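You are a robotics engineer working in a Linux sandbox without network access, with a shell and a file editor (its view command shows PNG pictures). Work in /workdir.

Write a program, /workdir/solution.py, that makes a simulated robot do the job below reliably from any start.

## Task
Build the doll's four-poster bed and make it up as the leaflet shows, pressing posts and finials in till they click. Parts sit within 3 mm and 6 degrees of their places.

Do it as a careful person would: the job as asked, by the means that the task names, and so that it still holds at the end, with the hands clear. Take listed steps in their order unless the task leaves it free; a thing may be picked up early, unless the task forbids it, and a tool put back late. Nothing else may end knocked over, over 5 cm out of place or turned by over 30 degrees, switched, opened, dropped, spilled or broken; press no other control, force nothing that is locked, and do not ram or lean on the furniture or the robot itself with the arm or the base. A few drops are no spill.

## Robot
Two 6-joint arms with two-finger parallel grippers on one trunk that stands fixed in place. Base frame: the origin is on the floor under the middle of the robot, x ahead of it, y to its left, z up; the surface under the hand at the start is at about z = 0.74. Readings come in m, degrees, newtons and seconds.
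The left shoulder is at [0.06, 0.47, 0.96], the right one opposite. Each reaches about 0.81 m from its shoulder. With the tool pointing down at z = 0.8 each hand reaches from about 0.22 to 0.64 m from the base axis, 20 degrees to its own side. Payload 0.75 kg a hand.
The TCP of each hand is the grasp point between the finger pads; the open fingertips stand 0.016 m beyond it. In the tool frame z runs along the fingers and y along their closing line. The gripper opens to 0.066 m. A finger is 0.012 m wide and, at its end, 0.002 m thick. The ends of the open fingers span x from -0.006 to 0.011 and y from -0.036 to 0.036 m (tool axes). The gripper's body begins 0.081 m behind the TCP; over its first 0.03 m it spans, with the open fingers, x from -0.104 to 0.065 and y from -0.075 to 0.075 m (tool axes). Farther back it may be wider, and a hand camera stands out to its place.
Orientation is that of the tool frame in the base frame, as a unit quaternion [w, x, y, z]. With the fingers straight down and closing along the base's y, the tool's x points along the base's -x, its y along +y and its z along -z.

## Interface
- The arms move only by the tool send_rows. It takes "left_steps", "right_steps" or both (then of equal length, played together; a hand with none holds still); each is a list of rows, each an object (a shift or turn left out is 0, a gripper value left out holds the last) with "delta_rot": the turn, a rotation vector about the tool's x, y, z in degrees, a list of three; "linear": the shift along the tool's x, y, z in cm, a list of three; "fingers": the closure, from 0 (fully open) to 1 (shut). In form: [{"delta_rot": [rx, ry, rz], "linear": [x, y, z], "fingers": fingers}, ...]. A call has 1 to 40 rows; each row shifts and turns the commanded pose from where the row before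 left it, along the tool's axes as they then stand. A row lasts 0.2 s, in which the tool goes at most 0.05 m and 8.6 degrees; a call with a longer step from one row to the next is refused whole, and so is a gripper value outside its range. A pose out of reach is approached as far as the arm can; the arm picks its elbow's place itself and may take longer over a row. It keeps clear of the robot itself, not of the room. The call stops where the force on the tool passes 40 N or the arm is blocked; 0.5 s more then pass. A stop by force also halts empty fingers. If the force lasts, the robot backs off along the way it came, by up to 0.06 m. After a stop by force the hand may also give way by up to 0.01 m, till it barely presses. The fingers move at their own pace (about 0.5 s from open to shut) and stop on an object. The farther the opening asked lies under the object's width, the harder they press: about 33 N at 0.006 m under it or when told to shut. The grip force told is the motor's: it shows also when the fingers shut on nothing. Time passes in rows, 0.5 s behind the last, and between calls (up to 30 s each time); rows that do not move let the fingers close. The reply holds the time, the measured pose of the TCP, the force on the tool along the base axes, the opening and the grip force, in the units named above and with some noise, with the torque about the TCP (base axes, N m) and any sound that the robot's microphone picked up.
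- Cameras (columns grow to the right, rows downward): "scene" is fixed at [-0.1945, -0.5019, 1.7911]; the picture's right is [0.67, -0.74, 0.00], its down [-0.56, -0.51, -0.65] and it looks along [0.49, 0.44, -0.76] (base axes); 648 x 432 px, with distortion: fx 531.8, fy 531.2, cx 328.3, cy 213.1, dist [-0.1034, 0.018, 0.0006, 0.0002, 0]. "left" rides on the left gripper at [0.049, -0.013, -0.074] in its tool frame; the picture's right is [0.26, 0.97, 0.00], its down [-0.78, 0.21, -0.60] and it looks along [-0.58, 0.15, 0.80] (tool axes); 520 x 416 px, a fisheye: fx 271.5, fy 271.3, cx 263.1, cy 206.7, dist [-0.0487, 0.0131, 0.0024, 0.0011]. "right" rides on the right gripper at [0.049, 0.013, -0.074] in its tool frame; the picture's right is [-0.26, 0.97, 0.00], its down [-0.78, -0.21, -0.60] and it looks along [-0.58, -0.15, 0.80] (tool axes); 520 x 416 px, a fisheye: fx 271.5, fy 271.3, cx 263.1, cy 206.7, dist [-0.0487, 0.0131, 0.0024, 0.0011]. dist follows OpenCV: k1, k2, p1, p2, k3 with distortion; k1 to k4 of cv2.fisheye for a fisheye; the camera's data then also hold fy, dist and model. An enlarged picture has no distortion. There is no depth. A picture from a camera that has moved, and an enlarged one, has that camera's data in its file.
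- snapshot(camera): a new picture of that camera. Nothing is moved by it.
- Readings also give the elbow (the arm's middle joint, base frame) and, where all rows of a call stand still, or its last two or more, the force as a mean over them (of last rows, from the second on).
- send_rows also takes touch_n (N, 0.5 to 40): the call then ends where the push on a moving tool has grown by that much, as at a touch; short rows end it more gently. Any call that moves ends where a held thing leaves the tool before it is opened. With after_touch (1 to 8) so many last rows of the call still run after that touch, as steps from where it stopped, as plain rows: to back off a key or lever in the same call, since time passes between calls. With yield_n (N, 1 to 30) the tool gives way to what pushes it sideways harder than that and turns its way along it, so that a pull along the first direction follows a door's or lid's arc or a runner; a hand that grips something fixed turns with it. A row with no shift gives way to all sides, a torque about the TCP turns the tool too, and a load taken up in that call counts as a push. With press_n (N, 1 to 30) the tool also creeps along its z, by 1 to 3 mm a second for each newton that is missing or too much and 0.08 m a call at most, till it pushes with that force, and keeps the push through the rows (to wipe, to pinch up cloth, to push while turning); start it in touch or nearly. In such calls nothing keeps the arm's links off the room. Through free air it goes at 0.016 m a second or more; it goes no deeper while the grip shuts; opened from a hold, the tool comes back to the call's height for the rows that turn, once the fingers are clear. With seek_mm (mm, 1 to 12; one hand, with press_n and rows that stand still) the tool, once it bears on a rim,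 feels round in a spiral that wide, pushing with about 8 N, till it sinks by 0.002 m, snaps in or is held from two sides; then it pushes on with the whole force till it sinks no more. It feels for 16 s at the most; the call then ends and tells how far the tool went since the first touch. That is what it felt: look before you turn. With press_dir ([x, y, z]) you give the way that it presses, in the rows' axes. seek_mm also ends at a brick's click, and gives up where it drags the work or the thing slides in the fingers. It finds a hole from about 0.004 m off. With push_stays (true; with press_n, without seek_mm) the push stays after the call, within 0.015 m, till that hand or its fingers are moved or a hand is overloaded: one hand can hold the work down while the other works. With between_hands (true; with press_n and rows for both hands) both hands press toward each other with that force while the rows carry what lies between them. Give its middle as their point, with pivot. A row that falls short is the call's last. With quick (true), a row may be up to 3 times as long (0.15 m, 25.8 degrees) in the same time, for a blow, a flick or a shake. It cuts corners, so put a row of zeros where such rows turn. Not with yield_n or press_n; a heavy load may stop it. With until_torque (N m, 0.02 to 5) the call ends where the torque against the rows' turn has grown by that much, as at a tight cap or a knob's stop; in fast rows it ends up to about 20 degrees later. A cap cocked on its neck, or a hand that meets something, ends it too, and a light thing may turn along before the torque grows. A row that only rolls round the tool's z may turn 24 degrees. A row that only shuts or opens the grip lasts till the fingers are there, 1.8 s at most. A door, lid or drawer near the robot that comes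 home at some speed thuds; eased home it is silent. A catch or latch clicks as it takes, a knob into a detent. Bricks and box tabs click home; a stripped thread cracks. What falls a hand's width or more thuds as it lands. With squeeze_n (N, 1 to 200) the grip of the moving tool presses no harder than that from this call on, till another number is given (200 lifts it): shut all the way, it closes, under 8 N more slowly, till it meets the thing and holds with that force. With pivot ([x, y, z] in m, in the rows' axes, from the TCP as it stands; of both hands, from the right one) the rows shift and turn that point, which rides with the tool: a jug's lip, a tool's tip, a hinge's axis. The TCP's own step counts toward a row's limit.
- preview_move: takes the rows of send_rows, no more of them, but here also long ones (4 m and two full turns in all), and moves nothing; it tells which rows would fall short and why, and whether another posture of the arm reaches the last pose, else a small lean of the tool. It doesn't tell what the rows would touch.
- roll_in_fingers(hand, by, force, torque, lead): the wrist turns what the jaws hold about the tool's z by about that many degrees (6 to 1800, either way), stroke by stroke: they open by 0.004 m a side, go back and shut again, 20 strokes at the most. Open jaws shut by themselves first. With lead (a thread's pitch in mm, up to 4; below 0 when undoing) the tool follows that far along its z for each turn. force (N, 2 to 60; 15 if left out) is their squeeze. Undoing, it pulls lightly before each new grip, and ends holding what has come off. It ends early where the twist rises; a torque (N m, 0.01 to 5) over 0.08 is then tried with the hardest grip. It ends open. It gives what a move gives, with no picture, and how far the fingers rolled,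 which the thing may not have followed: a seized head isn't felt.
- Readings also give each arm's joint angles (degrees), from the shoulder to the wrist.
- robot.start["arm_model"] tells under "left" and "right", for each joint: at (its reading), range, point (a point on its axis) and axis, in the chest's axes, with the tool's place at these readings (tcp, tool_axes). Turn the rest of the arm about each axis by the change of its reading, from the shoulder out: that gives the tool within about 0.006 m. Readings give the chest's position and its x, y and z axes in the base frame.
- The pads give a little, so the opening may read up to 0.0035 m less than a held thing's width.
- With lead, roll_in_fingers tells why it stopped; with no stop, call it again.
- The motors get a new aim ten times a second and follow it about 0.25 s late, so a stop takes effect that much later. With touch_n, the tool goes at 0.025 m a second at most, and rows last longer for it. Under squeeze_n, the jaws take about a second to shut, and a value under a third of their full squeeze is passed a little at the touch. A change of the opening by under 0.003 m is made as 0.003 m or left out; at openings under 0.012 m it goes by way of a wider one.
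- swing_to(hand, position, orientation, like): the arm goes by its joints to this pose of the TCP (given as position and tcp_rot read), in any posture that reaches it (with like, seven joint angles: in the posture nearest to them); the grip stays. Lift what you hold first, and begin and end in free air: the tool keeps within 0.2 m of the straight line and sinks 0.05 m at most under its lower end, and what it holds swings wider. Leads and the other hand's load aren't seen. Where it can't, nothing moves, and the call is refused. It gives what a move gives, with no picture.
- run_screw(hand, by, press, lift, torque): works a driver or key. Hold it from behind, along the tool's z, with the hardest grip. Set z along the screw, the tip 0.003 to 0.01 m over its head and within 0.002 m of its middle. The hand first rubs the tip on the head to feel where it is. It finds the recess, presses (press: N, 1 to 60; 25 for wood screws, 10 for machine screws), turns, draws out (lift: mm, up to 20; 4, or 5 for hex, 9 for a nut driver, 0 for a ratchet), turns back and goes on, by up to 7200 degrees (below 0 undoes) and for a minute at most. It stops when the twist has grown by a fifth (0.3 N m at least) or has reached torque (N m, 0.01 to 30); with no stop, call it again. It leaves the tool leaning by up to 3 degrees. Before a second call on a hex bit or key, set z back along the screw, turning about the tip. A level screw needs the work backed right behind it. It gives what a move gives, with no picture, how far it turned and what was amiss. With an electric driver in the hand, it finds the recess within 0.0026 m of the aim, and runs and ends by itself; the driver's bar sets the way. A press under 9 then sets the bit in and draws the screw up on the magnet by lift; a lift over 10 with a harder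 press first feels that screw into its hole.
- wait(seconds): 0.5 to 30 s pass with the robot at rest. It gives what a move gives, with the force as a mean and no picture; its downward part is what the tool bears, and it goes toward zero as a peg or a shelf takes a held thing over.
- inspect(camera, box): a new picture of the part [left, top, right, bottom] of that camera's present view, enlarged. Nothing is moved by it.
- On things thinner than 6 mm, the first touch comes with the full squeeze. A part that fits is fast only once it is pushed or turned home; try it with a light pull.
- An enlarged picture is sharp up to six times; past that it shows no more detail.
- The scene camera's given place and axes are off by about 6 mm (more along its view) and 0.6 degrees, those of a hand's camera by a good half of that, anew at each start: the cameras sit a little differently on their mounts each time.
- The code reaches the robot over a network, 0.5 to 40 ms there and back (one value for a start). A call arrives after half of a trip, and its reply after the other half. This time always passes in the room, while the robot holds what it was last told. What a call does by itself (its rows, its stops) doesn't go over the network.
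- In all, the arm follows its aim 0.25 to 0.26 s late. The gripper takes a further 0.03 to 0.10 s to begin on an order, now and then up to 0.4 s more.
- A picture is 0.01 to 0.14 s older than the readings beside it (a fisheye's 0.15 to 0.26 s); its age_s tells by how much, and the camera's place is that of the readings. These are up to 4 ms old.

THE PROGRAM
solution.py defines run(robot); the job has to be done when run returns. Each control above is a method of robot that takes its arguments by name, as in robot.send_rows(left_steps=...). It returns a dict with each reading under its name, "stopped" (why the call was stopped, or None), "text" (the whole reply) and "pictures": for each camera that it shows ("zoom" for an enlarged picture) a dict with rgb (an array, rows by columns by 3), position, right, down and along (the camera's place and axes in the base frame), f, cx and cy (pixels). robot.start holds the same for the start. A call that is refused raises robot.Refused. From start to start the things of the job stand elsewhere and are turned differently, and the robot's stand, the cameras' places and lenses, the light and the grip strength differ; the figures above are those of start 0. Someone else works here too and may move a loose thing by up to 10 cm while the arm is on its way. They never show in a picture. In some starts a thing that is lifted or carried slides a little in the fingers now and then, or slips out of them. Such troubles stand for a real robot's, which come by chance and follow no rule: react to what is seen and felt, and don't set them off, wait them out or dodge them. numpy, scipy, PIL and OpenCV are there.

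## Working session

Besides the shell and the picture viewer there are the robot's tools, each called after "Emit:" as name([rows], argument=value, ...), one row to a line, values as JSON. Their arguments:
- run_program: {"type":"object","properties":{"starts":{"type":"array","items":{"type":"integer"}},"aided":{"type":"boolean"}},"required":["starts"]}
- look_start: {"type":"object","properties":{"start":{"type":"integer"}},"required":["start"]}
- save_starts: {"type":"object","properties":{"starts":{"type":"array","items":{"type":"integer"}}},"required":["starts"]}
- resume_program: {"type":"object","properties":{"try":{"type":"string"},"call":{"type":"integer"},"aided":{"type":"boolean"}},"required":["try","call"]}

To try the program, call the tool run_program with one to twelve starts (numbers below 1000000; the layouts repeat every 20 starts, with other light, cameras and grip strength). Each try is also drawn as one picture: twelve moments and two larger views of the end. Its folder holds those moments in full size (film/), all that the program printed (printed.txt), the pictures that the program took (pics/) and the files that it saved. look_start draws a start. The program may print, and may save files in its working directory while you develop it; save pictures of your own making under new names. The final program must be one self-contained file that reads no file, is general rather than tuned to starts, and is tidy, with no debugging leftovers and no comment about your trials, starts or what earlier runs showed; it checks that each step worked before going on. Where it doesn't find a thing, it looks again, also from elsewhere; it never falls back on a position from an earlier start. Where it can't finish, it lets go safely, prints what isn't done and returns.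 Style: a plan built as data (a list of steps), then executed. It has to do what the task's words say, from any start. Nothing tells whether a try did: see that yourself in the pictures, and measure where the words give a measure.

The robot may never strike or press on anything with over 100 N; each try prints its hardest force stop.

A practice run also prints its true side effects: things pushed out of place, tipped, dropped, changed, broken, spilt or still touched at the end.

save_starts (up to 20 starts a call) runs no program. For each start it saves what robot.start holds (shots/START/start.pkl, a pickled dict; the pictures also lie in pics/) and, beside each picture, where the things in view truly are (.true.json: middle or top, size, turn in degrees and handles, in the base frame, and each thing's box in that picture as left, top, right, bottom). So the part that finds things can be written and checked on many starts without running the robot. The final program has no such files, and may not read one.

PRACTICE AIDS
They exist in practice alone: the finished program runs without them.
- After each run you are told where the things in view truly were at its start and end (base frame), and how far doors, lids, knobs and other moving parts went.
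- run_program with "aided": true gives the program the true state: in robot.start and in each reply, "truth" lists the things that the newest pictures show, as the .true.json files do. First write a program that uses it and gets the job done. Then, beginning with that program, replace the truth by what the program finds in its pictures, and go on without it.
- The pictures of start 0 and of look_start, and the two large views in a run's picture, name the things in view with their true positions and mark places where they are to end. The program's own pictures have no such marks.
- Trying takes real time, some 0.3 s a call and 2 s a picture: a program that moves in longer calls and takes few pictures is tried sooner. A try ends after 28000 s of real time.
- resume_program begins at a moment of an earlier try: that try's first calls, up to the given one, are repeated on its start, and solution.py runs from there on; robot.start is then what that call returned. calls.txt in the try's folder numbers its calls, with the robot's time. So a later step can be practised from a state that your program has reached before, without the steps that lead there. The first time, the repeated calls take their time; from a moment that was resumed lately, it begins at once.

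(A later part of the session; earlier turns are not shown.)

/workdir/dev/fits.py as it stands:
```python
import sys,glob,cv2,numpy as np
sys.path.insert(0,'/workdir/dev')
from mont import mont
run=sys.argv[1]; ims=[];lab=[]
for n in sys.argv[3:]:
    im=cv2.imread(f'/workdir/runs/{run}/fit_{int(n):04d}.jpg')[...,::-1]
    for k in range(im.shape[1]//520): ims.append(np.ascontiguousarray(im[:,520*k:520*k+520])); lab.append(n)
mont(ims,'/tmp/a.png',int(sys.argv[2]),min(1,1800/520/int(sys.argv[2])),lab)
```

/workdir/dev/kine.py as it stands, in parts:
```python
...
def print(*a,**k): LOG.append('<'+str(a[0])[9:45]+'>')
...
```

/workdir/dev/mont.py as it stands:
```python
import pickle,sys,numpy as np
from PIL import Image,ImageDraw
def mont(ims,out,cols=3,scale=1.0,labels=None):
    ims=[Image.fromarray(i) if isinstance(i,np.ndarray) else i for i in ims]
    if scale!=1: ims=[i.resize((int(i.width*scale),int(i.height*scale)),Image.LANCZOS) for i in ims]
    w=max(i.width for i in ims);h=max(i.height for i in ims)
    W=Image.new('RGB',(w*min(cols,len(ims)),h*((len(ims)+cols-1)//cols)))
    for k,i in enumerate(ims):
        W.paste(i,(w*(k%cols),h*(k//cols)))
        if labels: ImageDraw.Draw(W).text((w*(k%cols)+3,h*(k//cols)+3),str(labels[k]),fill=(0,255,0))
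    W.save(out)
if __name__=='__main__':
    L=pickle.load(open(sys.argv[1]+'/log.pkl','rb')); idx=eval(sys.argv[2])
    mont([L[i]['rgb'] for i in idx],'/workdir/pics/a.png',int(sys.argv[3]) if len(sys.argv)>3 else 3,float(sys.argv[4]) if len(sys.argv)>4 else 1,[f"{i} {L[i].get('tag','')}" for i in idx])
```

```bash
cd /workdir; python3 dev/fits.py 031_start25 2 818 829 840 851; ls -la /tmp/a.png
```

```text
-rw-r--r-- 1 agent agent 1991813 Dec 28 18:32 /tmp/a.png
```

View /tmp/a.png

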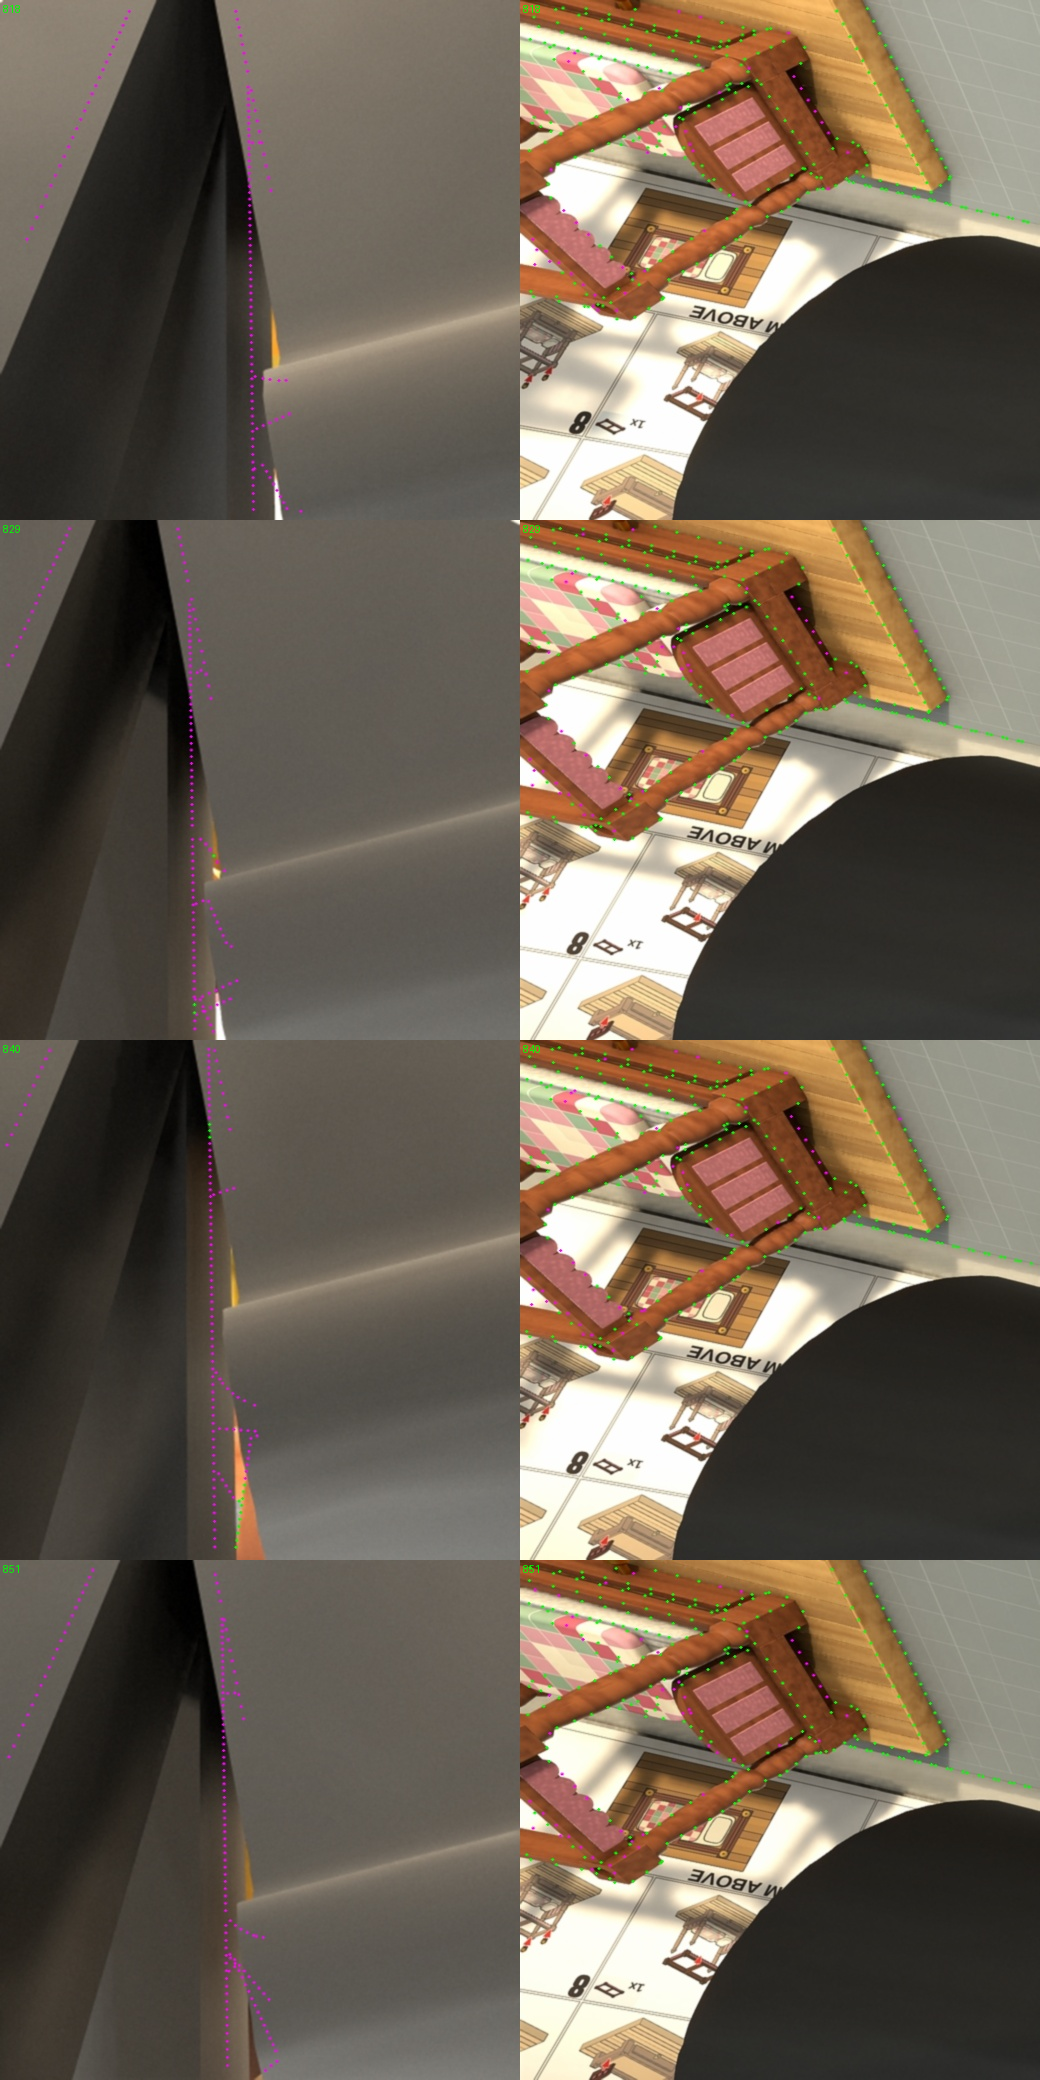

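```bash
cd /workdir; cat src/g_find.py
```

```text
# ---------------------------------------------------------------- finding things whose place is not known
CELL = 1.6 * MM
SPAN = np.array([way for way in itertools.product((-1, 0, 1), repeat=3) if np.abs(way).sum() == 2])
GROUNDS = ("mat", "table", "brink")
ROUGHLY, CLOSELY = (4, 3, 2, 1.2, 0.7, 0.4), (1.3, 0.7, 0.35, 0.2)


def edge_field(image):
    """Each edge's strength, pointing at twice its angle, so that its two ways agree."""
    dx, dy = (cv2.Sobel(image, cv2.CV_32F, *order, scale=1 / 8).reshape(*image.shape[:2], -1) for order in ((1, 0), (0, 1)))
    return np.stack([(dx * dx - dy * dy).sum(-1), (2 * dx * dy).sum(-1)], -1)


class Overhead:
    """A square of a picture, laid flat on the board, with the bodies that are known blanked out."""

    def __init__(self, view, bodies, centre, half):
        self.eye, self.centre, self.cells = view.origin, np.r_[centre[:2], 0], int(half / CELL)
        steps = np.arange(-self.cells, self.cells + 1) * CELL
        points = self.centre + np.stack([*np.meshgrid(steps, steps), np.zeros((len(steps),) * 2)], -1)
        view = view.reduced(1.5 * norm(self.centre - self.eye) / CELL / view.f[0])
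        pixels = view.project(points)
        self.tone = view.tone(pixels).astype(np.float32)
        material = cast(bodies, self.eye, unit(points[::2, ::2] - self.eye).reshape(-1, 3))[1].reshape(self.cells + 1, -1)
        material = material.repeat(2, 0).repeat(2, 1)[:-1, :-1]
        self.free = view.shows(pixels) & ndimage.binary_erosion(np.isin(material, GROUNDS), border_value=1)
        self.ground = material
        field = edge_field(self.tone * np.float32([2, 1.5, 1]))
        self.edges = field / (norm(field) + 0.06 ** 2)[..., None]
        ripple = cv2.medianBlur(np.abs(self.tone[..., 2] - cv2.GaussianBlur(self.tone[..., 2], (0, 0), 1.2)), 5)
        self.striped = 1 - 1 / (1 + (ndimage.grey_opening(ripple, 9) / 0.012) ** 4)

    def looks_like(self, material):
        grain = {"ticking": self.striped, "linen": 1 - self.striped, "mat": 1 - self.striped, "table": 1 - self.striped}
        return likeness(self.tone, material) * grain.get(material, 1)

    def draw(self, solids, pose, reach, value):
        """A picture of this size round the middle, with each solid filled with its value."""
        image = np.zeros((2 * reach + 1,) * 2, np.uint8)
        for solid in sorted(solids, key=lambda solid: apply(pose, solid.points)[:, 2].max()):
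            points = apply(pose, solid.points)
            flat = self.eye + (points - self.eye) * (self.eye[2] / (self.eye[2] - points[:, 2:]))
            cells = (flat - self.centre)[:, :2] / CELL + reach
            cv2.fillConvexPoly(image, cv2.convexHull((16 * cells).astype(np.int32)), value(solid), shift=4)
        return image

    def blank(self, body):
        self.free &= cv2.dilate(self.draw(body.solids, body.pose, self.cells, lambda solid: 1), np.ones((3, 3))) == 0

    def search(self, solids, rest, yaws, count):
        """The likeliest poses of these solids, lying as in `rest` and turned by any of the yaws, with their scores."""
        corners = apply(rest, np.concatenate([solid.points for solid in solids]))
        solids = [solid for solid in solids if solid.material not in ("hole", "band")]
        middle = (corners.min(0) + corners.max(0)) / 2

        def pose_at(spot, yaw):
            return frame(self.eye + (spot - self.eye) * (1 - middle[2] / self.eye[2]), turn(Z, yaw)) @ shifted(rest, -middle)

        materials = sorted({solid.material for solid in solids})
        ground = np.where(self.ground == "mat", self.looks_like("mat"), self.looks_like("table"))
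        inner = sum(ndimage.binary_erosion(self.free & (self.ground == name), iterations=2) for name in GROUNDS)
        maps = [cv2.GaussianBlur((self.edges[..., k] * inner).astype(np.float32), (0, 0), 1.2) for k in (0, 1)]
        maps += [((self.looks_like(material) - 0.5 * ground) * self.free).astype(np.float32) for material in materials]
        reach, scores = int(1.2 * norm(corners - middle).max() / CELL) + 4, []
        for yaw in yaws:
            stencil = self.draw(solids, pose_at(self.centre, yaw), reach, lambda solid: materials.index(solid.material) + 1)
            shape = (stencil > 0).astype(np.float32)
            rim = cv2.dilate(shape, np.ones((7, 7))) - cv2.dilate(shape, np.ones((3, 3)))
            edges = edge_field(cv2.GaussianBlur(shape, (0, 0), 0.8))
            kernels = [1.5 * edges[..., k] / norm(edges).sum() for k in (0, 1)]
            kernels += [(own / max(own.sum(), 1) - 0.6 * rim / rim.sum()) / len(materials)
                        for own in (stencil == k + 1 for k in range(len(materials)))]
            scores.append(sum(cv2.filter2D(a, -1, b.astype(np.float32), borderType=cv2.BORDER_CONSTANT)
                              for a, b in zip(maps, kernels)))
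        best, turned_by = np.max(scores, 0), np.argmax(scores, 0)
        peaks = np.argwhere(best == ndimage.maximum_filter(best, max(reach // 2, 9)))
        peaks = peaks[np.argsort(-best[tuple(peaks.T)])[:count]]
        return [(best[i, j], pose_at(self.centre + CELL * np.array([j - self.cells, i - self.cells, 0]), yaws[turned_by[i, j]]))
                for i, j in peaks]


AWAY = frame([0, 0, -1])


class Part(Body):
    """A piece of the kit. `doubt` is the covariance of its local pose, `merit` how well it was last seen."""

    def __init__(self, kind, pose=AWAY, merit=0):
        super().__init__(SHAPES[kind], pose)
        self.kind, self.doubt, self.merit, self.placed = kind, spread(1, 1), merit, False
        self.home, self.trace, self.begun = pose, None, False
        self.corners = np.concatenate([solid.points for solid in self.solids])
        self.middle = (self.corners.min(0) + self.corners.max(0)) / 2

    def lose(self):
        """Give up the part's pose, and keep only the spot on the board over which it was."""
        self.trace = self.centre * [1, 1, 0]
        self.local, self.merit = AWAY, 0

    @property
    def centre(self):
        return apply(self.pose, self.middle)

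    @property
    def marks(self):
        """A dozen points that span the part."""
        return apply(self.pose, self.corners[np.unique((self.corners @ SPAN.T).argmax(0))])

    @property
    def carried(self):
        return self.parent is not None and not self.placed

    def unsure(self, mm, degrees):
        """A covariance for the part's pose, from how far it may be shifted, and turned about its middle or the grip."""
        pivot = PADS - self.local[:3, 3] if self.carried else self.local[:3, :3] @ self.middle
        lever = np.eye(6)
        lever[:3, 3:] = np.cross(np.eye(3), pivot)
        return lever @ spread(mm, degrees) @ lever.T


def colour_match(view, bodies, part):
    """How well the picture's colours fit the part where it should show, and on how many points."""
    pixels = view.project(apply(part.pose, part.corners))
    grid = np.stack(np.meshgrid(*np.linspace(pixels.min(0), pixels.max(0), 24).T), -1).reshape(-1, 2)
    grid = grid[view.shows(grid)]
    if not len(grid):
        return 0, 0
    _, material, _, owner = cast(bodies + view.blinds, view.origin, view.rays(grid))
    tone, own = view.tone(grid[None])[0], owner == bodies.index(part)
    return sum(likeness(tone[own & (material == name)], name).sum() for name in set(material[own])), own.sum()


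def merit(views, bodies, part, counts):
    """From 0 to 1: how well the pictures bear out that the part is there."""
    hits, total = counts[part]
    match, points = np.sum([colour_match(view, bodies, part) for view in views], 0)
    return hits / (total + 3) * (0.5 + 0.5 * match / (points + 1))


def best_fit(views, bodies, part, starts, reaches):
    """Fit a part from each of several (pose, spread in mm, spread in degrees, weight); leave it at the best, and give its merit."""
    bodies, results = [*(body for body in bodies if body is not part), part], []
    for part.local, mm, degrees, weight in starts:
        doubts, counts = fit(views, bodies, [part], {part: part.unsure(mm, degrees)}, reaches)
        sunk = max(-GROUND.clearance([part], 0) - 2 * MM, 0)
        results.append((weight * merit(views, bodies, part, counts) / (1 + sunk / (6 * MM)), part.local, doubts[part]))
    best, part.local, part.doubt = max(results, key=lambda result: result[0])
    return best


def ways_to_lie(part, pose, eye):
    """Starts for fitting a part that was seen about here: on the mat, on the table, or leaning between them."""
    middle, starts = apply(pose, part.middle), []
    axis = (np.abs(middle[:2]) - BOARD_HALF).argmax()
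    outward, beyond = np.sign(middle) * np.eye(3)[axis], abs(middle[axis]) - BOARD_HALF[axis]
    lowered = (middle - eye) / (eye - middle)[2] * -TABLE_Z * MM
    for yaw in (0, 180) if KINDS[part.kind].lopsided else (0,):
        start = frame(middle, turn(Z, yaw)) @ shifted(pose, -middle)
        extent = np.ptp(apply(start, part.corners) @ outward)
        if beyond < 15 * MM:
            starts.append((shifted(start, -max(beyond, 0) * outward), (5, 5, 0.3), (0.5, 0.5, 12), 1))
        if beyond + lowered @ outward > extent / 2 - 10 * MM:
            starts.append((shifted(start, lowered), (5, 5, 0.3), (0.5, 0.5, 12), 1))
        if -7 * MM < beyond < extent / 2 + 7 * MM:
            for tilt in np.degrees(np.array([1, 2]) * -TABLE_Z * MM / extent):
                leaning = frame(middle + 0.4 * lowered, turn(np.cross(Z, outward), min(tilt, 45))) @ shifted(start, -middle)
                starts.append((leaning, (5, 5, 2), 8, 0.95))
    return starts


def detect(view, overhead, bodies, kind, count):
    """Up to so many parts of this kind that a picture shows, the likeliest first."""
    yaws = range(0, KINDS[kind].yaw_period, KINDS[kind].yaw_step)
    seen = [entry for rest in KINDS[kind].rests for entry in overhead.search(SHAPES[kind], rest, yaws, count + 1)]
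    found = []
    for score, pose in sorted(seen, key=lambda entry: -entry[0])[:count + 1]:
        if score > 0.6:
            part = Part(kind)
            part.merit = score * best_fit([view], bodies, part, ways_to_lie(part, pose, view.origin), (1.5, 1, 0.6, 0.35))
            found.append(part)
    return sorted((part for part in found if part.merit > 0.3), key=lambda part: -part.merit)[:count]
```

```bash
cd /workdir; cat > dev/tr.sh <<'E'
#!/bin/bash
# tr.sh RUN pattern before after
grep -n -B${3:-6} -A${4:-2} "TROUBLE.*$2" /workdir/runs/$1/log.txt | sed 's/ bed@.*//; s/^[0-9]*[-:]//' | cut -c1-200
E
chmod +x dev/tr.sh; echo 14; awk '/DUMP 07_post/{f=1} f' runs/031_start14/log.txt | sed 's/ bed@.*//' | cut -c1-200 | head -75
```

```text
14
DUMP 07_post call 390
[390 663] real 2383 cpu 162
[396 674] examined 0.64 post@[  94.9 -222.6   59.4] yaw0.1 tilt0.1 (true [  95 -223   59] 0 0)
[396 674] plan right 1.36 False 70 20
[400 686] seen 0.57 post@[  94.5 -222.7   59.5] yaw-15.0 tilt0.2 (true [  95 -223   59] 0 0)
[403 689] seen 0.56 post@[  94.1 -222.7   59.9] yaw-14.9 tilt0.5 (true [  95 -223   59] 0 0)
[405 691] gripped 0.9mm 9.4mm 10.0mm
[408 694] in hand 0.70 post@[  94.3 -223.1   86.1] yaw-14.4 tilt1.2 (true [  95 -223   85] 0 1)
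[411 703] in hand 0.61 post@[-120.8    1.    19.8] yaw-92.1 tilt85.4 (true [-120    2   18] -89 86)
[412 706] brought [2.1 1.  3.3] [ 0.05  0.01 -0.07] [ 1.8  3.7 -2.5]
[420 720] examined 0.69 post@[-117.3    3.8    7.3] yaw173.3 tilt90.0 (true [-117    3    6] 270 90)
[420 720] plan left 1.39 True 0 90
[426 742] seen 0.59 post@[-117.4    3.6    7.2] yaw179.0 tilt90.0 (true [-117    3    6] 270 90)
[429 745] seen 0.42 post@[-117.4    3.5    7.2] yaw172.6 tilt90.0 (true [-117    3    6] 270 90)
[432 749] gripped 0.5mm 9.4mm 10.0mm
[435 751] in hand 0.62 post@[-118.3    4.4   30.7] yaw162.0 tilt90.1 (true [-118    3   30] 270 90)
[441 767] in hand 0.89 post@[113.1  68.2 119. ] yaw-59.7 tilt0.4 (true [113  69 119] -49 1)
[442 770] brought [0.2 0.6 0.2] [ 0.16  0.19 -0.14] [-1.3  0.1  1. ]
[451 777] align 0.65 [ 0.2  0.1 -1. ] [ 1.19 -0.45 -0.79] changed [ 0.8 -0.1  0. ] [ 0.27 -0.05 -0.03] post@[110.5  67.8 109.7] yaw-60.7 tilt1.3 (true [110  69 110] -50 2)
[459 784] align 0.71 [-0.1 -0.1  0.2] [ 0.17  0.5  -0.1 ] changed [-0.1 -0.1 -0. ] [0.12 0.06 0.01] post@[111.2  68.6 110.9] yaw-60.1 tilt0.5 (true [111  70 111] -49 1)
[459 784] settled 0.3mm [-0.1 -0.1  2.2] [ 0.17  0.5  -0.1 ]
[460 787] brought [ 0.7 -0.7  5. ] [-0.19 -0.33 -0.12] [-2.3  0.3  4.9]
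[461 788] brought [-0.  -0.6 -1.8] [-0.03 -0.01 -0.17] [ 3.5 -0.7 -2.2]
[464 791] settled 0.2mm [ 0.  -0.2  1.6] [ 0.21  0.03 -0.22]
[465 792] brought [ 1.6 -1.   5.2] [-0.1  -0.68 -0.23] [-2.4  0.8  3.7]
[466 794] brought [ 1.9 -0.2  1.6] [ 0.05 -0.46  0.09] [ 3.3 -0.7 -2.8]
[472 798] align 0.66 [-2.1  2.  -0.2] [ 1.96  0.61 -0.51] changed [-1.7  2.  -0. ] [ 1.49  1.11 -0.18] post@[109.1  68.9 110.5] yaw-60.4 tilt2.1 (true [109  71 111] -49 2)
[481 806] align 0.73 [1.  0.4 1.1] [ 0.56 -0.12  0.15] changed [ 0.   0.  -0.4] [ 0.06 -0.07  0.28] post@[111.5  68.6 111.8] yaw-59.8 tilt0.6 (true [112  70 112] -49 0)
[482 808] settled 0.5mm [0.4 0.2 2.1] [0.36 0.05 0.19]
[483 810] brought [ 0.9 -0.5  5. ] [-0.31 -0.2   0.14] [-2.9  0.5  3.4]
[484 811] brought [0.2 0.5 1.5] [-0.09 -0.24  0.32] [ 2.5 -1.4 -1.6]
[490 816] settled 0.6mm [-0.6 -0.1  1.2] [ 0.12 -0.23 -0.11]
[491 818] brought [ 0.5 -1.4  4.9] [-0.57 -0.25 -0.11] [-3.4  1.4  3.5]
[492 819] brought [-0.7 -0.6  1.4] [ 0.05 -0.16 -0.21] [ 2.9 -1.5 -2.1]
[497 822] align 0.71 [-1.6  1.5  0.6] [1.09 0.88 0.12] changed [-1.7  1.4 -0.2] [0.95 1.23 0.15] post@[109.8  69.1 111.4] yaw-59.8 tilt1.4 (true [110  71 112] -49 1)
[506 830] align 0.72 [-0.5 -1.1  0.7] [0.51 0.51 0.12] changed [-0.1  0.1  0.2] [ 0.06 -0.09 -0.08] post@[110.6  67.1 111.5] yaw-59.8 tilt0.7 (true [111  69 112] -49 1)
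[509 834] settled 0.3mm [-0.1  0.   1.5] [0.76 0.28 0.48]
[510 836] brought [ 1.4 -0.9  4.8] [-0.55 -0.38  0.24] [-3.6  0.9  3.5]
[511 837] brought [ 1.   0.8 -0.3] [ 0.22 -0.15 -0.02] [ 2.1 -0.8 -2.4]
[512 838] settled 0.7mm [ 0.6 -0.2  1.7] [ 0.15 -0.38 -0.42]
[513 840] brought [ 0.7 -1.5  4.8] [-0.62 -0.34 -0.12] [-2.4  0.8  5.1]
[514 840] brought [ 0.8 -0.4  0.9] [ 0.1  -0.39  0.01] [ 2.4 -0.7 -2.3]
[518 842] align 0.71 [-1.7  2.  -0.2] [1.48 0.99 0.27] changed [-1.6  2.  -0.5] [1.31 1.13 0.26] post@[109.7  69.  110.5] yaw-59.7 tilt1.8 (true [110  71 111] -49 2)
[525 848] align 0.70 [ 0.3 -0.3  0.9] [0.5  0.3  0.44] changed [ 0.  -0.1  0.2] [-0.01 -0.17  0.33] post@[111.   67.8 111.6] yaw-59.5 tilt0.6 (true [112  70 112] -49 1)
[526 850] settled 0.5mm [-0.3  0.1  2.4] [0.6  0.04 0.38]
[527 852] brought [ 0.6 -0.4  4.7] [-0.25 -0.4  -0.13] [-2.8  0.8  3.1]
[528 853] brought [-0.5  0.7 -0.5] [0.14 0.19 0.22] [ 2.8 -1.9 -2.9]
[533 858] settled 0.7mm [-0.7  0.1  1.4] [ 0.08 -0.17  0.1 ]
[534 860] brought [ 1.2 -1.6  4.5] [-0.39 -0.49 -0.16] [-2.4 -0.3  3.5]
[535 861] brought [ 0.2  0.5 -0.3] [ 0.12 -0.03 -0.03] [ 2.3 -1.5 -1.6]
[535 861] TROUBLE the post does not go in
[540 873] in hand 0.61 post@[ 79.6 320.1  22.1] yaw-47.5 tilt91.9 (true [ 79 320  22] 180 92)
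[541 875] brought [-1.2 -0.4  0.8] [0.09 0.01 0.03] [-3.7  0.7  0.1]
[551 889] examined 0.80 post@[ 77.6 319.8   8.1] yaw179.4 tilt89.6 (true [ 78 319   6] 180 90)
[551 889] plan left 1.24 True 10 80
[555 897] seen 0.66 post@[ 77.7 319.6   7.9] yaw155.2 tilt89.4 (true [ 78 319   6] 180 90)
[558 900] seen 0.43 post@[ 77.7 319.6   7.9] yaw148.8 tilt89.4 (true [ 78 319   6] 180 90)
[560 902] gripped 0.4mm 9.4mm 10.0mm
[563 905] in hand 0.57 post@[ 77.9 319.2  33.1] yaw163.7 tilt89.6 (true [ 78 319  32] 181 90)
[571 929] in hand 0.93 post@[112.1  66.9 119.9] yaw-0.1 tilt1.0 (true [112  67 120] 12 1)
[572 931] brought [-1.9  1.5 -3.1] [0.29 0.54 0.19] [ 0.6 -0.4  0.3]
[581 938] align 0.67 [-1.3  0.7 -0.8] [ 0.96  0.77 -0.16] changed [-0.6  0.3 -0. ] [ 0.25  0.39 -0.1 ] post@[110.7  68.1 110. ] yaw-0.1 tilt1.2 (true [110  68 110] 12 1)
[583 942] settled 0.4mm [-0.1 -0.   0.8] [ 1.08  0.67 -0.13]
[584 943] brought [-0.8  0.6 -0.1] [0.16 0.24 0.18] [ 0.6 -2.2  1.2]
[587 944] entered? 0.67 [-0.3 -0.  -6. ] [-0.28  0.03  0.15] post@[110.9  68.7 102.8] yaw0.2 tilt0.3 (true [111  69 103] 12 0)
[588 947] brought [-0.2 -0.   2. ] [-0.12 -0.01 -0.04] [-2.2  1.4  2.6]
[591 951] press plan left 0.28 70
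[597 962] there 0.0mm post@[110.7  69.   98.8] yaw0.2 tilt0.4 (true [111  68  99] 12 0)
[597 962] TROUBLE the post is not where it was left
[603 974] examined 0.81 post@[110.6  68.6  99.4] yaw0.3 tilt0.3 (true [111  68  99] 12 0)
[603 974] press plan left 0.30 70
[608 985] there 0.0mm post@[110.6  68.6  99.4] yaw0.3 tilt0.3 (true [111  68  99] 12 0)
[608 985] TROUBLE the post is not where it was left
[614 1001] examined 0.75 post@[111.2  67.3  98.2] yaw0.3 tilt0.2 (true [111  68  99] 12 0)
[614 1001] press plan left 0.47 70
```

```bash
cd /workdir; cat > dev/stat.py <<'E'
import sys,glob,re
for run in sorted(glob.glob(f'/workdir/runs/{sys.argv[1]}_start*'),key=lambda s:int(s.split('start')[1])):
    out=[];n=0;pr=[];c0=0;tr=0
    for l in open(run+'/log.txt'):
        if ' settled ' in l: n+=1
        if ' pressed ' in l: pr.append(l.split()[3])
        if 'TROUBLE' in l and 'was left' not in l: tr+=1
        if l.startswith('DUMP'):
            t=l.split()[1]; c=int(l.split()[3])
            out.append(f"{t[3:6] if t!='survey' else 'S'}:{c-c0}"+(f"/{n}" if n>1 else '')+(f"p{pr[-1]}" if pr else '')+('!'*tr)); n=0;pr=[];c0=c;tr=0
    print(run.split('start')[1].ljust(3),' '.join(out))
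E
python3 dev/stat.py 031; awk '/DUMP 07_post/{f=1} f' runs/031_start14/log.txt | grep align | sed 's/.*post@/post@/' | cut -c1-200 | head -12
```

```text
0   S:36 tru:43 hea:100/2! foo:62 mat:41 pil:44 qui:42 pos:62p24 pos:97p8 pos:60p18 pos:69/2p13 can:74 fin:68p18 fin:103p18 fin:62p8 fin:53p13
4   S:36 tru:47 hea:53 foo:56 mat:117!!! pil:72 qui:41 pos:70/2p18 pos:75p24 pos:49p13 pos:101p13 can:52 fin:54p13 fin:82p18
7   S:36 tru:43 hea:53 foo:51 mat:66 pil:45 qui:64 pos:51p13 pos:59/2p18 pos:97p24 pos:54p24 can:43
8   S:36 tru:44 hea:129/2! foo:53 mat:42 pil:41 qui:45 pos:52/2p13 pos:77p24 pos:75p24! pos:302/24p18!! can:52 fin:113p13 fin:88/2p13 fin:72p13 fin:48p8
13  S:36 tru:44 hea:68 foo:51 mat:80! pil:62 qui:81 pos:54p13 pos:60p13 pos:54p13 pos:61p18 can:44 fin:73p13 fin:60p13 fin:53p13 fin:82p13
14  S:36 tru:46 hea:57 foo:60/2 mat:46 pil:43 qui:45 pos:57p13
15  S:36 tru:45 hea:80/3 foo:94/3 mat:47 pil:146!! qui:39 pos:49p13 pos:53p18 pos:93p24 pos:51p13 can:46 fin:45p8 fin:63p13
16  S:36 tru:44 hea:62 foo:61 mat:44 pil:51! qui:67!! pos:53p24 pos:54p13 pos:64/2p24 pos:63p13 can:53/2 fin:76p8 fin:108p13 fin:51p13 fin:72p18
18  S:36 tru:55! hea:56
21  S:36 tru:43 hea:53 foo:47 mat:44 pil:67 qui:40 pos:51p24 pos:98p24 pos:56p18 pos:104p30 can:41 fin:46p13 fin:111p8 fin:75p13
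22  S:36 tru:46 hea:52 foo:49 mat:47 pil:55!! qui:38 pos:49p18 pos:57p13 pos:51p18 pos:76p13 can:52 fin:50p18 fin:82/2p13 fin:79p13 fin:52p8
25  S:36 tru:45 hea:63 foo:86/3 mat:68 pil:72 qui:48 pos:71/4p18 pos:60p18 pos:52p18 pos:81/3p24 can:52
post@[110.5  67.8 109.7] yaw-60.7 tilt1.3 (true [110  69 110] -50 2) bed@[53.8  0.9 25. ] yaw0.1 tilt0.0 (true [54  0 25] 0 0)
post@[111.2  68.6 110.9] yaw-60.1 tilt0.5 (true [111  70 111] -49 1) bed@[53.8  0.9 25. ] yaw0.1 tilt0.0 (true [54  0 25] 0 0)
post@[109.1  68.9 110.5] yaw-60.4 tilt2.1 (true [109  71 111] -49 2) bed@[53.7  0.8 25. ] yaw0.1 tilt0.0 (true [54  0 25] 0 0)
post@[111.5  68.6 111.8] yaw-59.8 tilt0.6 (true [112  70 112] -49 0) bed@[53.7  0.7 25. ] yaw0.1 tilt0.0 (true [54  0 25] 0 0)
post@[109.8  69.1 111.4] yaw-59.8 tilt1.4 (true [110  71 112] -49 1) bed@[53.6  0.6 25. ] yaw0.1 tilt0.0 (true [54  0 25] 0 0)
post@[110.6  67.1 111.5] yaw-59.8 tilt0.7 (true [111  69 112] -49 1) bed@[53.6  0.6 25. ] yaw0.1 tilt0.0 (true [54  0 25] 0 0)
post@[109.7  69.  110.5] yaw-59.7 tilt1.8 (true [110  71 111] -49 2) bed@[53.4  0.6 25. ] yaw0.0 tilt0.0 (true [54  0 25] 0 0)
post@[111.   67.8 111.6] yaw-59.5 tilt0.6 (true [112  70 112] -49 1) bed@[53.4  0.5 25. ] yaw0.0 tilt0.0 (true [54  0 25] 0 0)
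post@[110.7  68.1 110. ] yaw-0.1 tilt1.2 (true [110  68 110] 12 1) bed@[54.3  0.3 25. ] yaw0.0 tilt0.0 (true [54  0 25] 0 0)
```

```bash
cd /workdir; python3 dev/fits.py 031_start14 4 441 459 481 506; awk '/DUMP 09_post/{f=1} /DUMP 10_post/{f=0} f' runs/031_start8/log.txt | grep -v "brought\|settled" | sed 's/yaw[-0-9.]* //g; s/changed.*post@/post@/' | cut -c1-190
```

```text
DUMP 09_post call 594
[594 990] real 3339 cpu 220
[600 1003] examined 0.81 post@[  94.9 -338.3   59.2] tilt0.0 (true [  95 -339   59] 0 0)
[600 1003] plan right 1.14 True 60 60
[604 1014] seen 0.44 post@[  94.9 -338.8   59.4] tilt0.3 (true [  95 -339   59] 0 0)
[607 1017] seen 0.33 post@[  94.9 -339.    59.6] tilt0.2 (true [  95 -339   59] 0 0)
[609 1020] gripped 0.5mm 9.6mm 10.0mm
[612 1023] in hand 0.51 post@[  95.9 -339.7   86. ] tilt1.2 (true [  96 -339   84] 0 1) bed@[53.5  3.5 25. ] tilt0.0
[619 1047] in hand 0.72 post@[ 39.2  73.  121.1] tilt1.8 (true [ 40  72 120] -47 0) bed@[53.4  3.3 25. ] tilt0.0 (true [54  3 25] 0 0)
[625 1053] align 0.46 [-0.4  0.   0.2] [0.13 0.2  0.38] post@[ 37.7  71.2 110.9] tilt0.2 (true [ 39  70 110] -48 2) bed@[53.4  3.4 25. ] tilt0.0 (true [54  3 25] 0 0)
[632 1062] align 0.53 [-1.2  0.   0.9] [-0.11  0.9   0.93] post@[ 37.6  71.6 111.6] tilt0.9 (true [ 39  70 110] -49 3) bed@[53.3  3.6 25. ] tilt0.0 (true [54  3 25] 0 0)
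[641 1071] align 0.46 [0.8 0.1 0.2] [0.78 0.06 1.6 ] post@[ 38.7  70.8 110.9] tilt0.8 (true [ 40  69 110] -50 2) bed@[53.3  3.6 25. ] tilt0.0 (true [54  3 25] 0 0)
[650 1080] align 0.41 [ 0.2  0.6 -0. ] [ 1.1  -0.15  2.07] post@[ 37.9  70.9 110.7] tilt1.1 (true [ 39  69 109] -50 2) bed@[53.4  3.6 25. ] tilt0.0 (true [54  3 25] 0 0)
[668 1099] align 0.50 [ 0.3 -0.4  0.4] [-1.47 -0.47  1.68] post@[ 37.7  72.7 111.1] tilt1.5 (true [ 39  71 110] -52 4) bed@[53.4  3.7 25. ] tilt0.0 (true [54  3 25] 0 0)
[675 1106] align 0.48 [-0.2  0.6  0.1] [-0.33 -0.18  1.74] post@[ 37.5  72.5 110.9] tilt0.4 (true [ 39  71 110] -53 3) bed@[53.4  3.7 25. ] tilt0.0 (true [54  3 25] 0 0)
[691 1124] align 0.48 [-0.5  0.7 -0.7] [ 0.49 -0.52  1.38] post@[ 37.2  71.7 110.1] tilt0.7 (true [ 39  70 109] -55 2) bed@[53.7  3.5 25. ] tilt0.0 (true [54  3 25] 0 0)
[700 1133] align 0.51 [0.  0.7 0. ] [ 1.67 -0.65  1.89] post@[ 37.7  70.4 110.7] tilt1.8 (true [ 39  69 109] -55 2) bed@[53.7  3.6 25. ] tilt0.0 (true [54  3 25] 0 0)
[707 1144] TROUBLE the post does not go in
[716 1169] in hand 0.75 post@[ 36.2  73.5 122.6] tilt1.2 (true [ 38  73 121] -12 2) bed@[53.2  3.4 25. ] tilt0.0 (true [54  3 25] 0 0)
[722 1175] align 0.57 [ 0.1 -0.5 -0.3] [-0.01 -0.14 -0.63] post@[ 37.6  70.8 110.5] tilt0.1 (true [ 40  70 109] -12 1) bed@[53.3  3.5 25. ] tilt0.0 (true [54  3 25] 0 0)
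[737 1191] align 0.58 [-1.   0.6  0.4] [ 0.52 -0.87 -0.5 ] post@[ 36.2  71.1 111.1] tilt1.0 (true [ 38  70 109] -11 1) bed@[53.6  3.2 25. ] tilt0.0 (true [54  3 25] 0 0)
[746 1200] align 0.54 [ 0.   0.4 -0.2] [ 1.11 -1.47 -0.8 ] post@[ 36.8  70.3 110.5] tilt1.8 (true [ 39  69 109] -11 2) bed@[53.8  3.1 25. ] tilt0.0 (true [54  3 25] 0 0)
[754 1210] align 0.57 [-1.1 -0.3  1. ] [-0.91 -0.08  0.04] post@[ 37.1  71.5 111.8] tilt0.9 (true [ 39  71 110] -10 2) bed@[53.8  3.  25. ] tilt0.0 (true [54  3 25] 0 0)
[758 1214] align 0.62 [-0.1 -0.1 -0. ] [-0.84 -0.17 -0.63] post@[ 38.2  71.7 110.7] tilt0.9 (true [ 40  71 109] -10 2) bed@[54.   3.1 25. ] tilt0.0 (true [54  3 25] 0 0)
[772 1229] align 0.56 [-1.2  0.4  0.1] [ 0.08 -0.13  0.12] post@[ 37.8  71.  110.9] tilt0.1 (true [ 40  70 109] -10 1) bed@[54.5  2.8 25. ] tilt0.0 (true [54  3 25] 0 0)
[780 1241] TROUBLE the post does not go in
[790 1270] in hand 0.65 post@[ 39.2  71.1 118.2] tilt0.5 (true [ 41  70 117] -55 1) bed@[53.9  2.7 25. ] tilt0.0 (true [54  3 25] 0 0)
[795 1275] align 0.46 [ 0.3 -0.2 -0.5] [-0.11  0.1  -0.5 ] post@[ 38.8  70.4 110.2] tilt0.2 (true [ 40  69 109] -55 1) bed@[53.9  2.6 25. ] tilt0.0 (true [54  3 25] 0 0)
[805 1287] align 0.54 [-1.6 -1.3  1. ] [-0.57  0.26 -0.9 ] post@[ 36.9  69.9 111.8] tilt0.6 (true [ 38  69 111] -55 1) bed@[53.7  2.7 25. ] tilt0.0 (true [54  3 25] 0 0)
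[814 1296] align 0.48 [ 0.8  0.5 -1.5] [-0.03 -0.29 -1.23] post@[ 38.7  71.2 109.3] tilt0.3 (true [ 40  70 108] -56 0) bed@[53.8  2.8 25. ] tilt0.0 (true [54  3 25] 0 0)
[837 1320] align 0.46 [-0.6 -0.1  1. ] [-0.24 -0.21 -0.44] post@[ 37.5  70.6 111.7] tilt0.3 (true [ 39  70 111] -54 1) bed@[53.7  2.6 25. ] tilt0.0 (true [54  3 25] 0 0)
[860 1344] align 0.53 [-1.1 -1.1  0.6] [-0.67  1.32 -0.27] post@[ 38.3  70.5 111.3] tilt1.5 (true [ 40  69 110] -53 2) bed@[53.5  3.  25. ] tilt0.0 (true [54  3 25] 0 0)
[869 1354] align 0.47 [0.2 1.1 0.2] [ 0.39  0.4  -0.8 ] post@[ 38.6  71.7 111. ] tilt0.6 (true [ 40  71 110] -53 1) bed@[53.5  3.  25. ] tilt0.0 (true [54  3 25] 0 0)
[880 1366] entered? 0.61 [-2.7  3.8 -4.1] [1.85 1.65 0.48] post@[ 36.9  72.9 104.6] tilt2.5 (true [ 39  71 104] -52 1) bed@[53.4  3.1 25. ] tilt0.0 (true [54  3 25] 0 0)
[884 1373] press plan left 0.26 70
[890 1391] there 0.21 post@[38.7 72.  99. ] tilt2.0 (true [38 71 99] -50 0) bed@[53.5  3.1 25. ] tilt0.0 (true [54  3 25] 0 0)
[891 1394] over top 0.9mm
[892 1396] pressed 8 [-1.2  0.6  0.1] [ 0.24 -0.29 -0.25] [-2.7  0.3  6.4] 0.0mm post@[38.7 72.  99. ] tilt2.0 (true [37 71 99] -51 1)
[893 1398] pressed 13 [-0.9  0.6 -0.2] [ 0.22 -0.24 -0.13] [ 1.6 -0.2 10.3] 0.0mm post@[38.7 72.  99. ] tilt2.0 (true [37 71 98] -50 1)
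  [894 1400.1] heard: snap
[894 1400] pressed 18 [-0.3  0.8 -1.3] [ 0.43 -0.3   0.04] [ 0.2 -0.2 16.9] 0.0mm post@[38.7 72.  99. ] tilt2.0 (true [38 71 98] -50 1)
```

View /tmp/a.png

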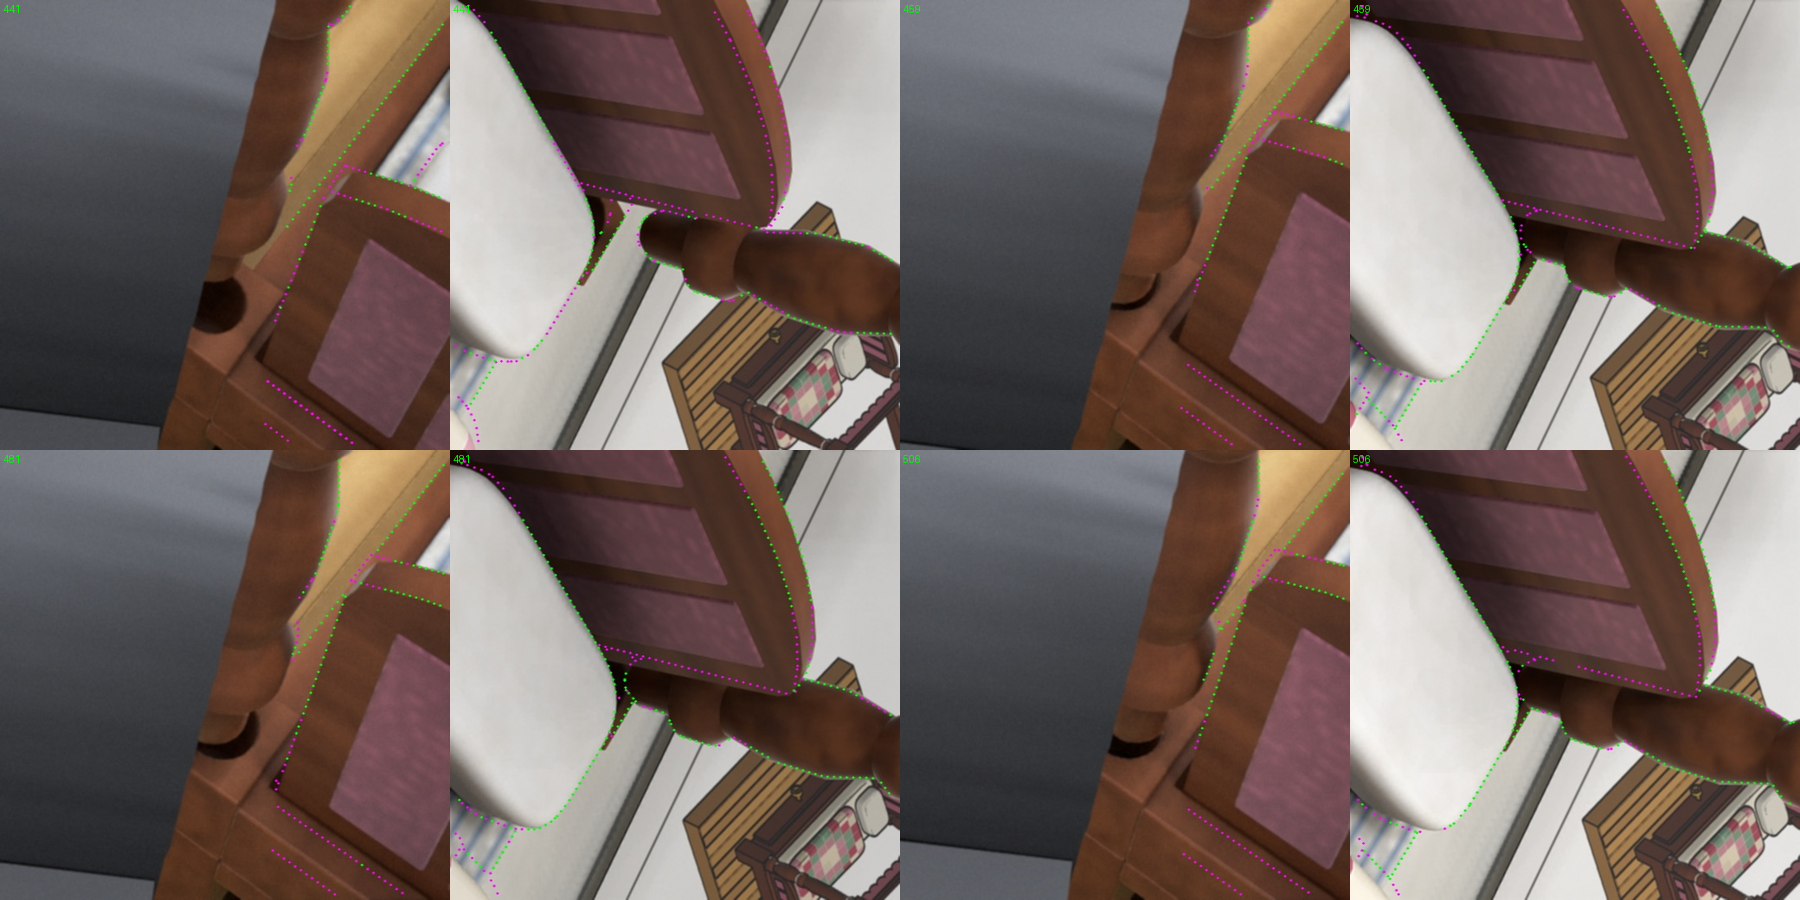

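```bash
cd /workdir; python3 dev/fits.py 031_start8 4 625 722 795 880
```

```text
(no output)
```

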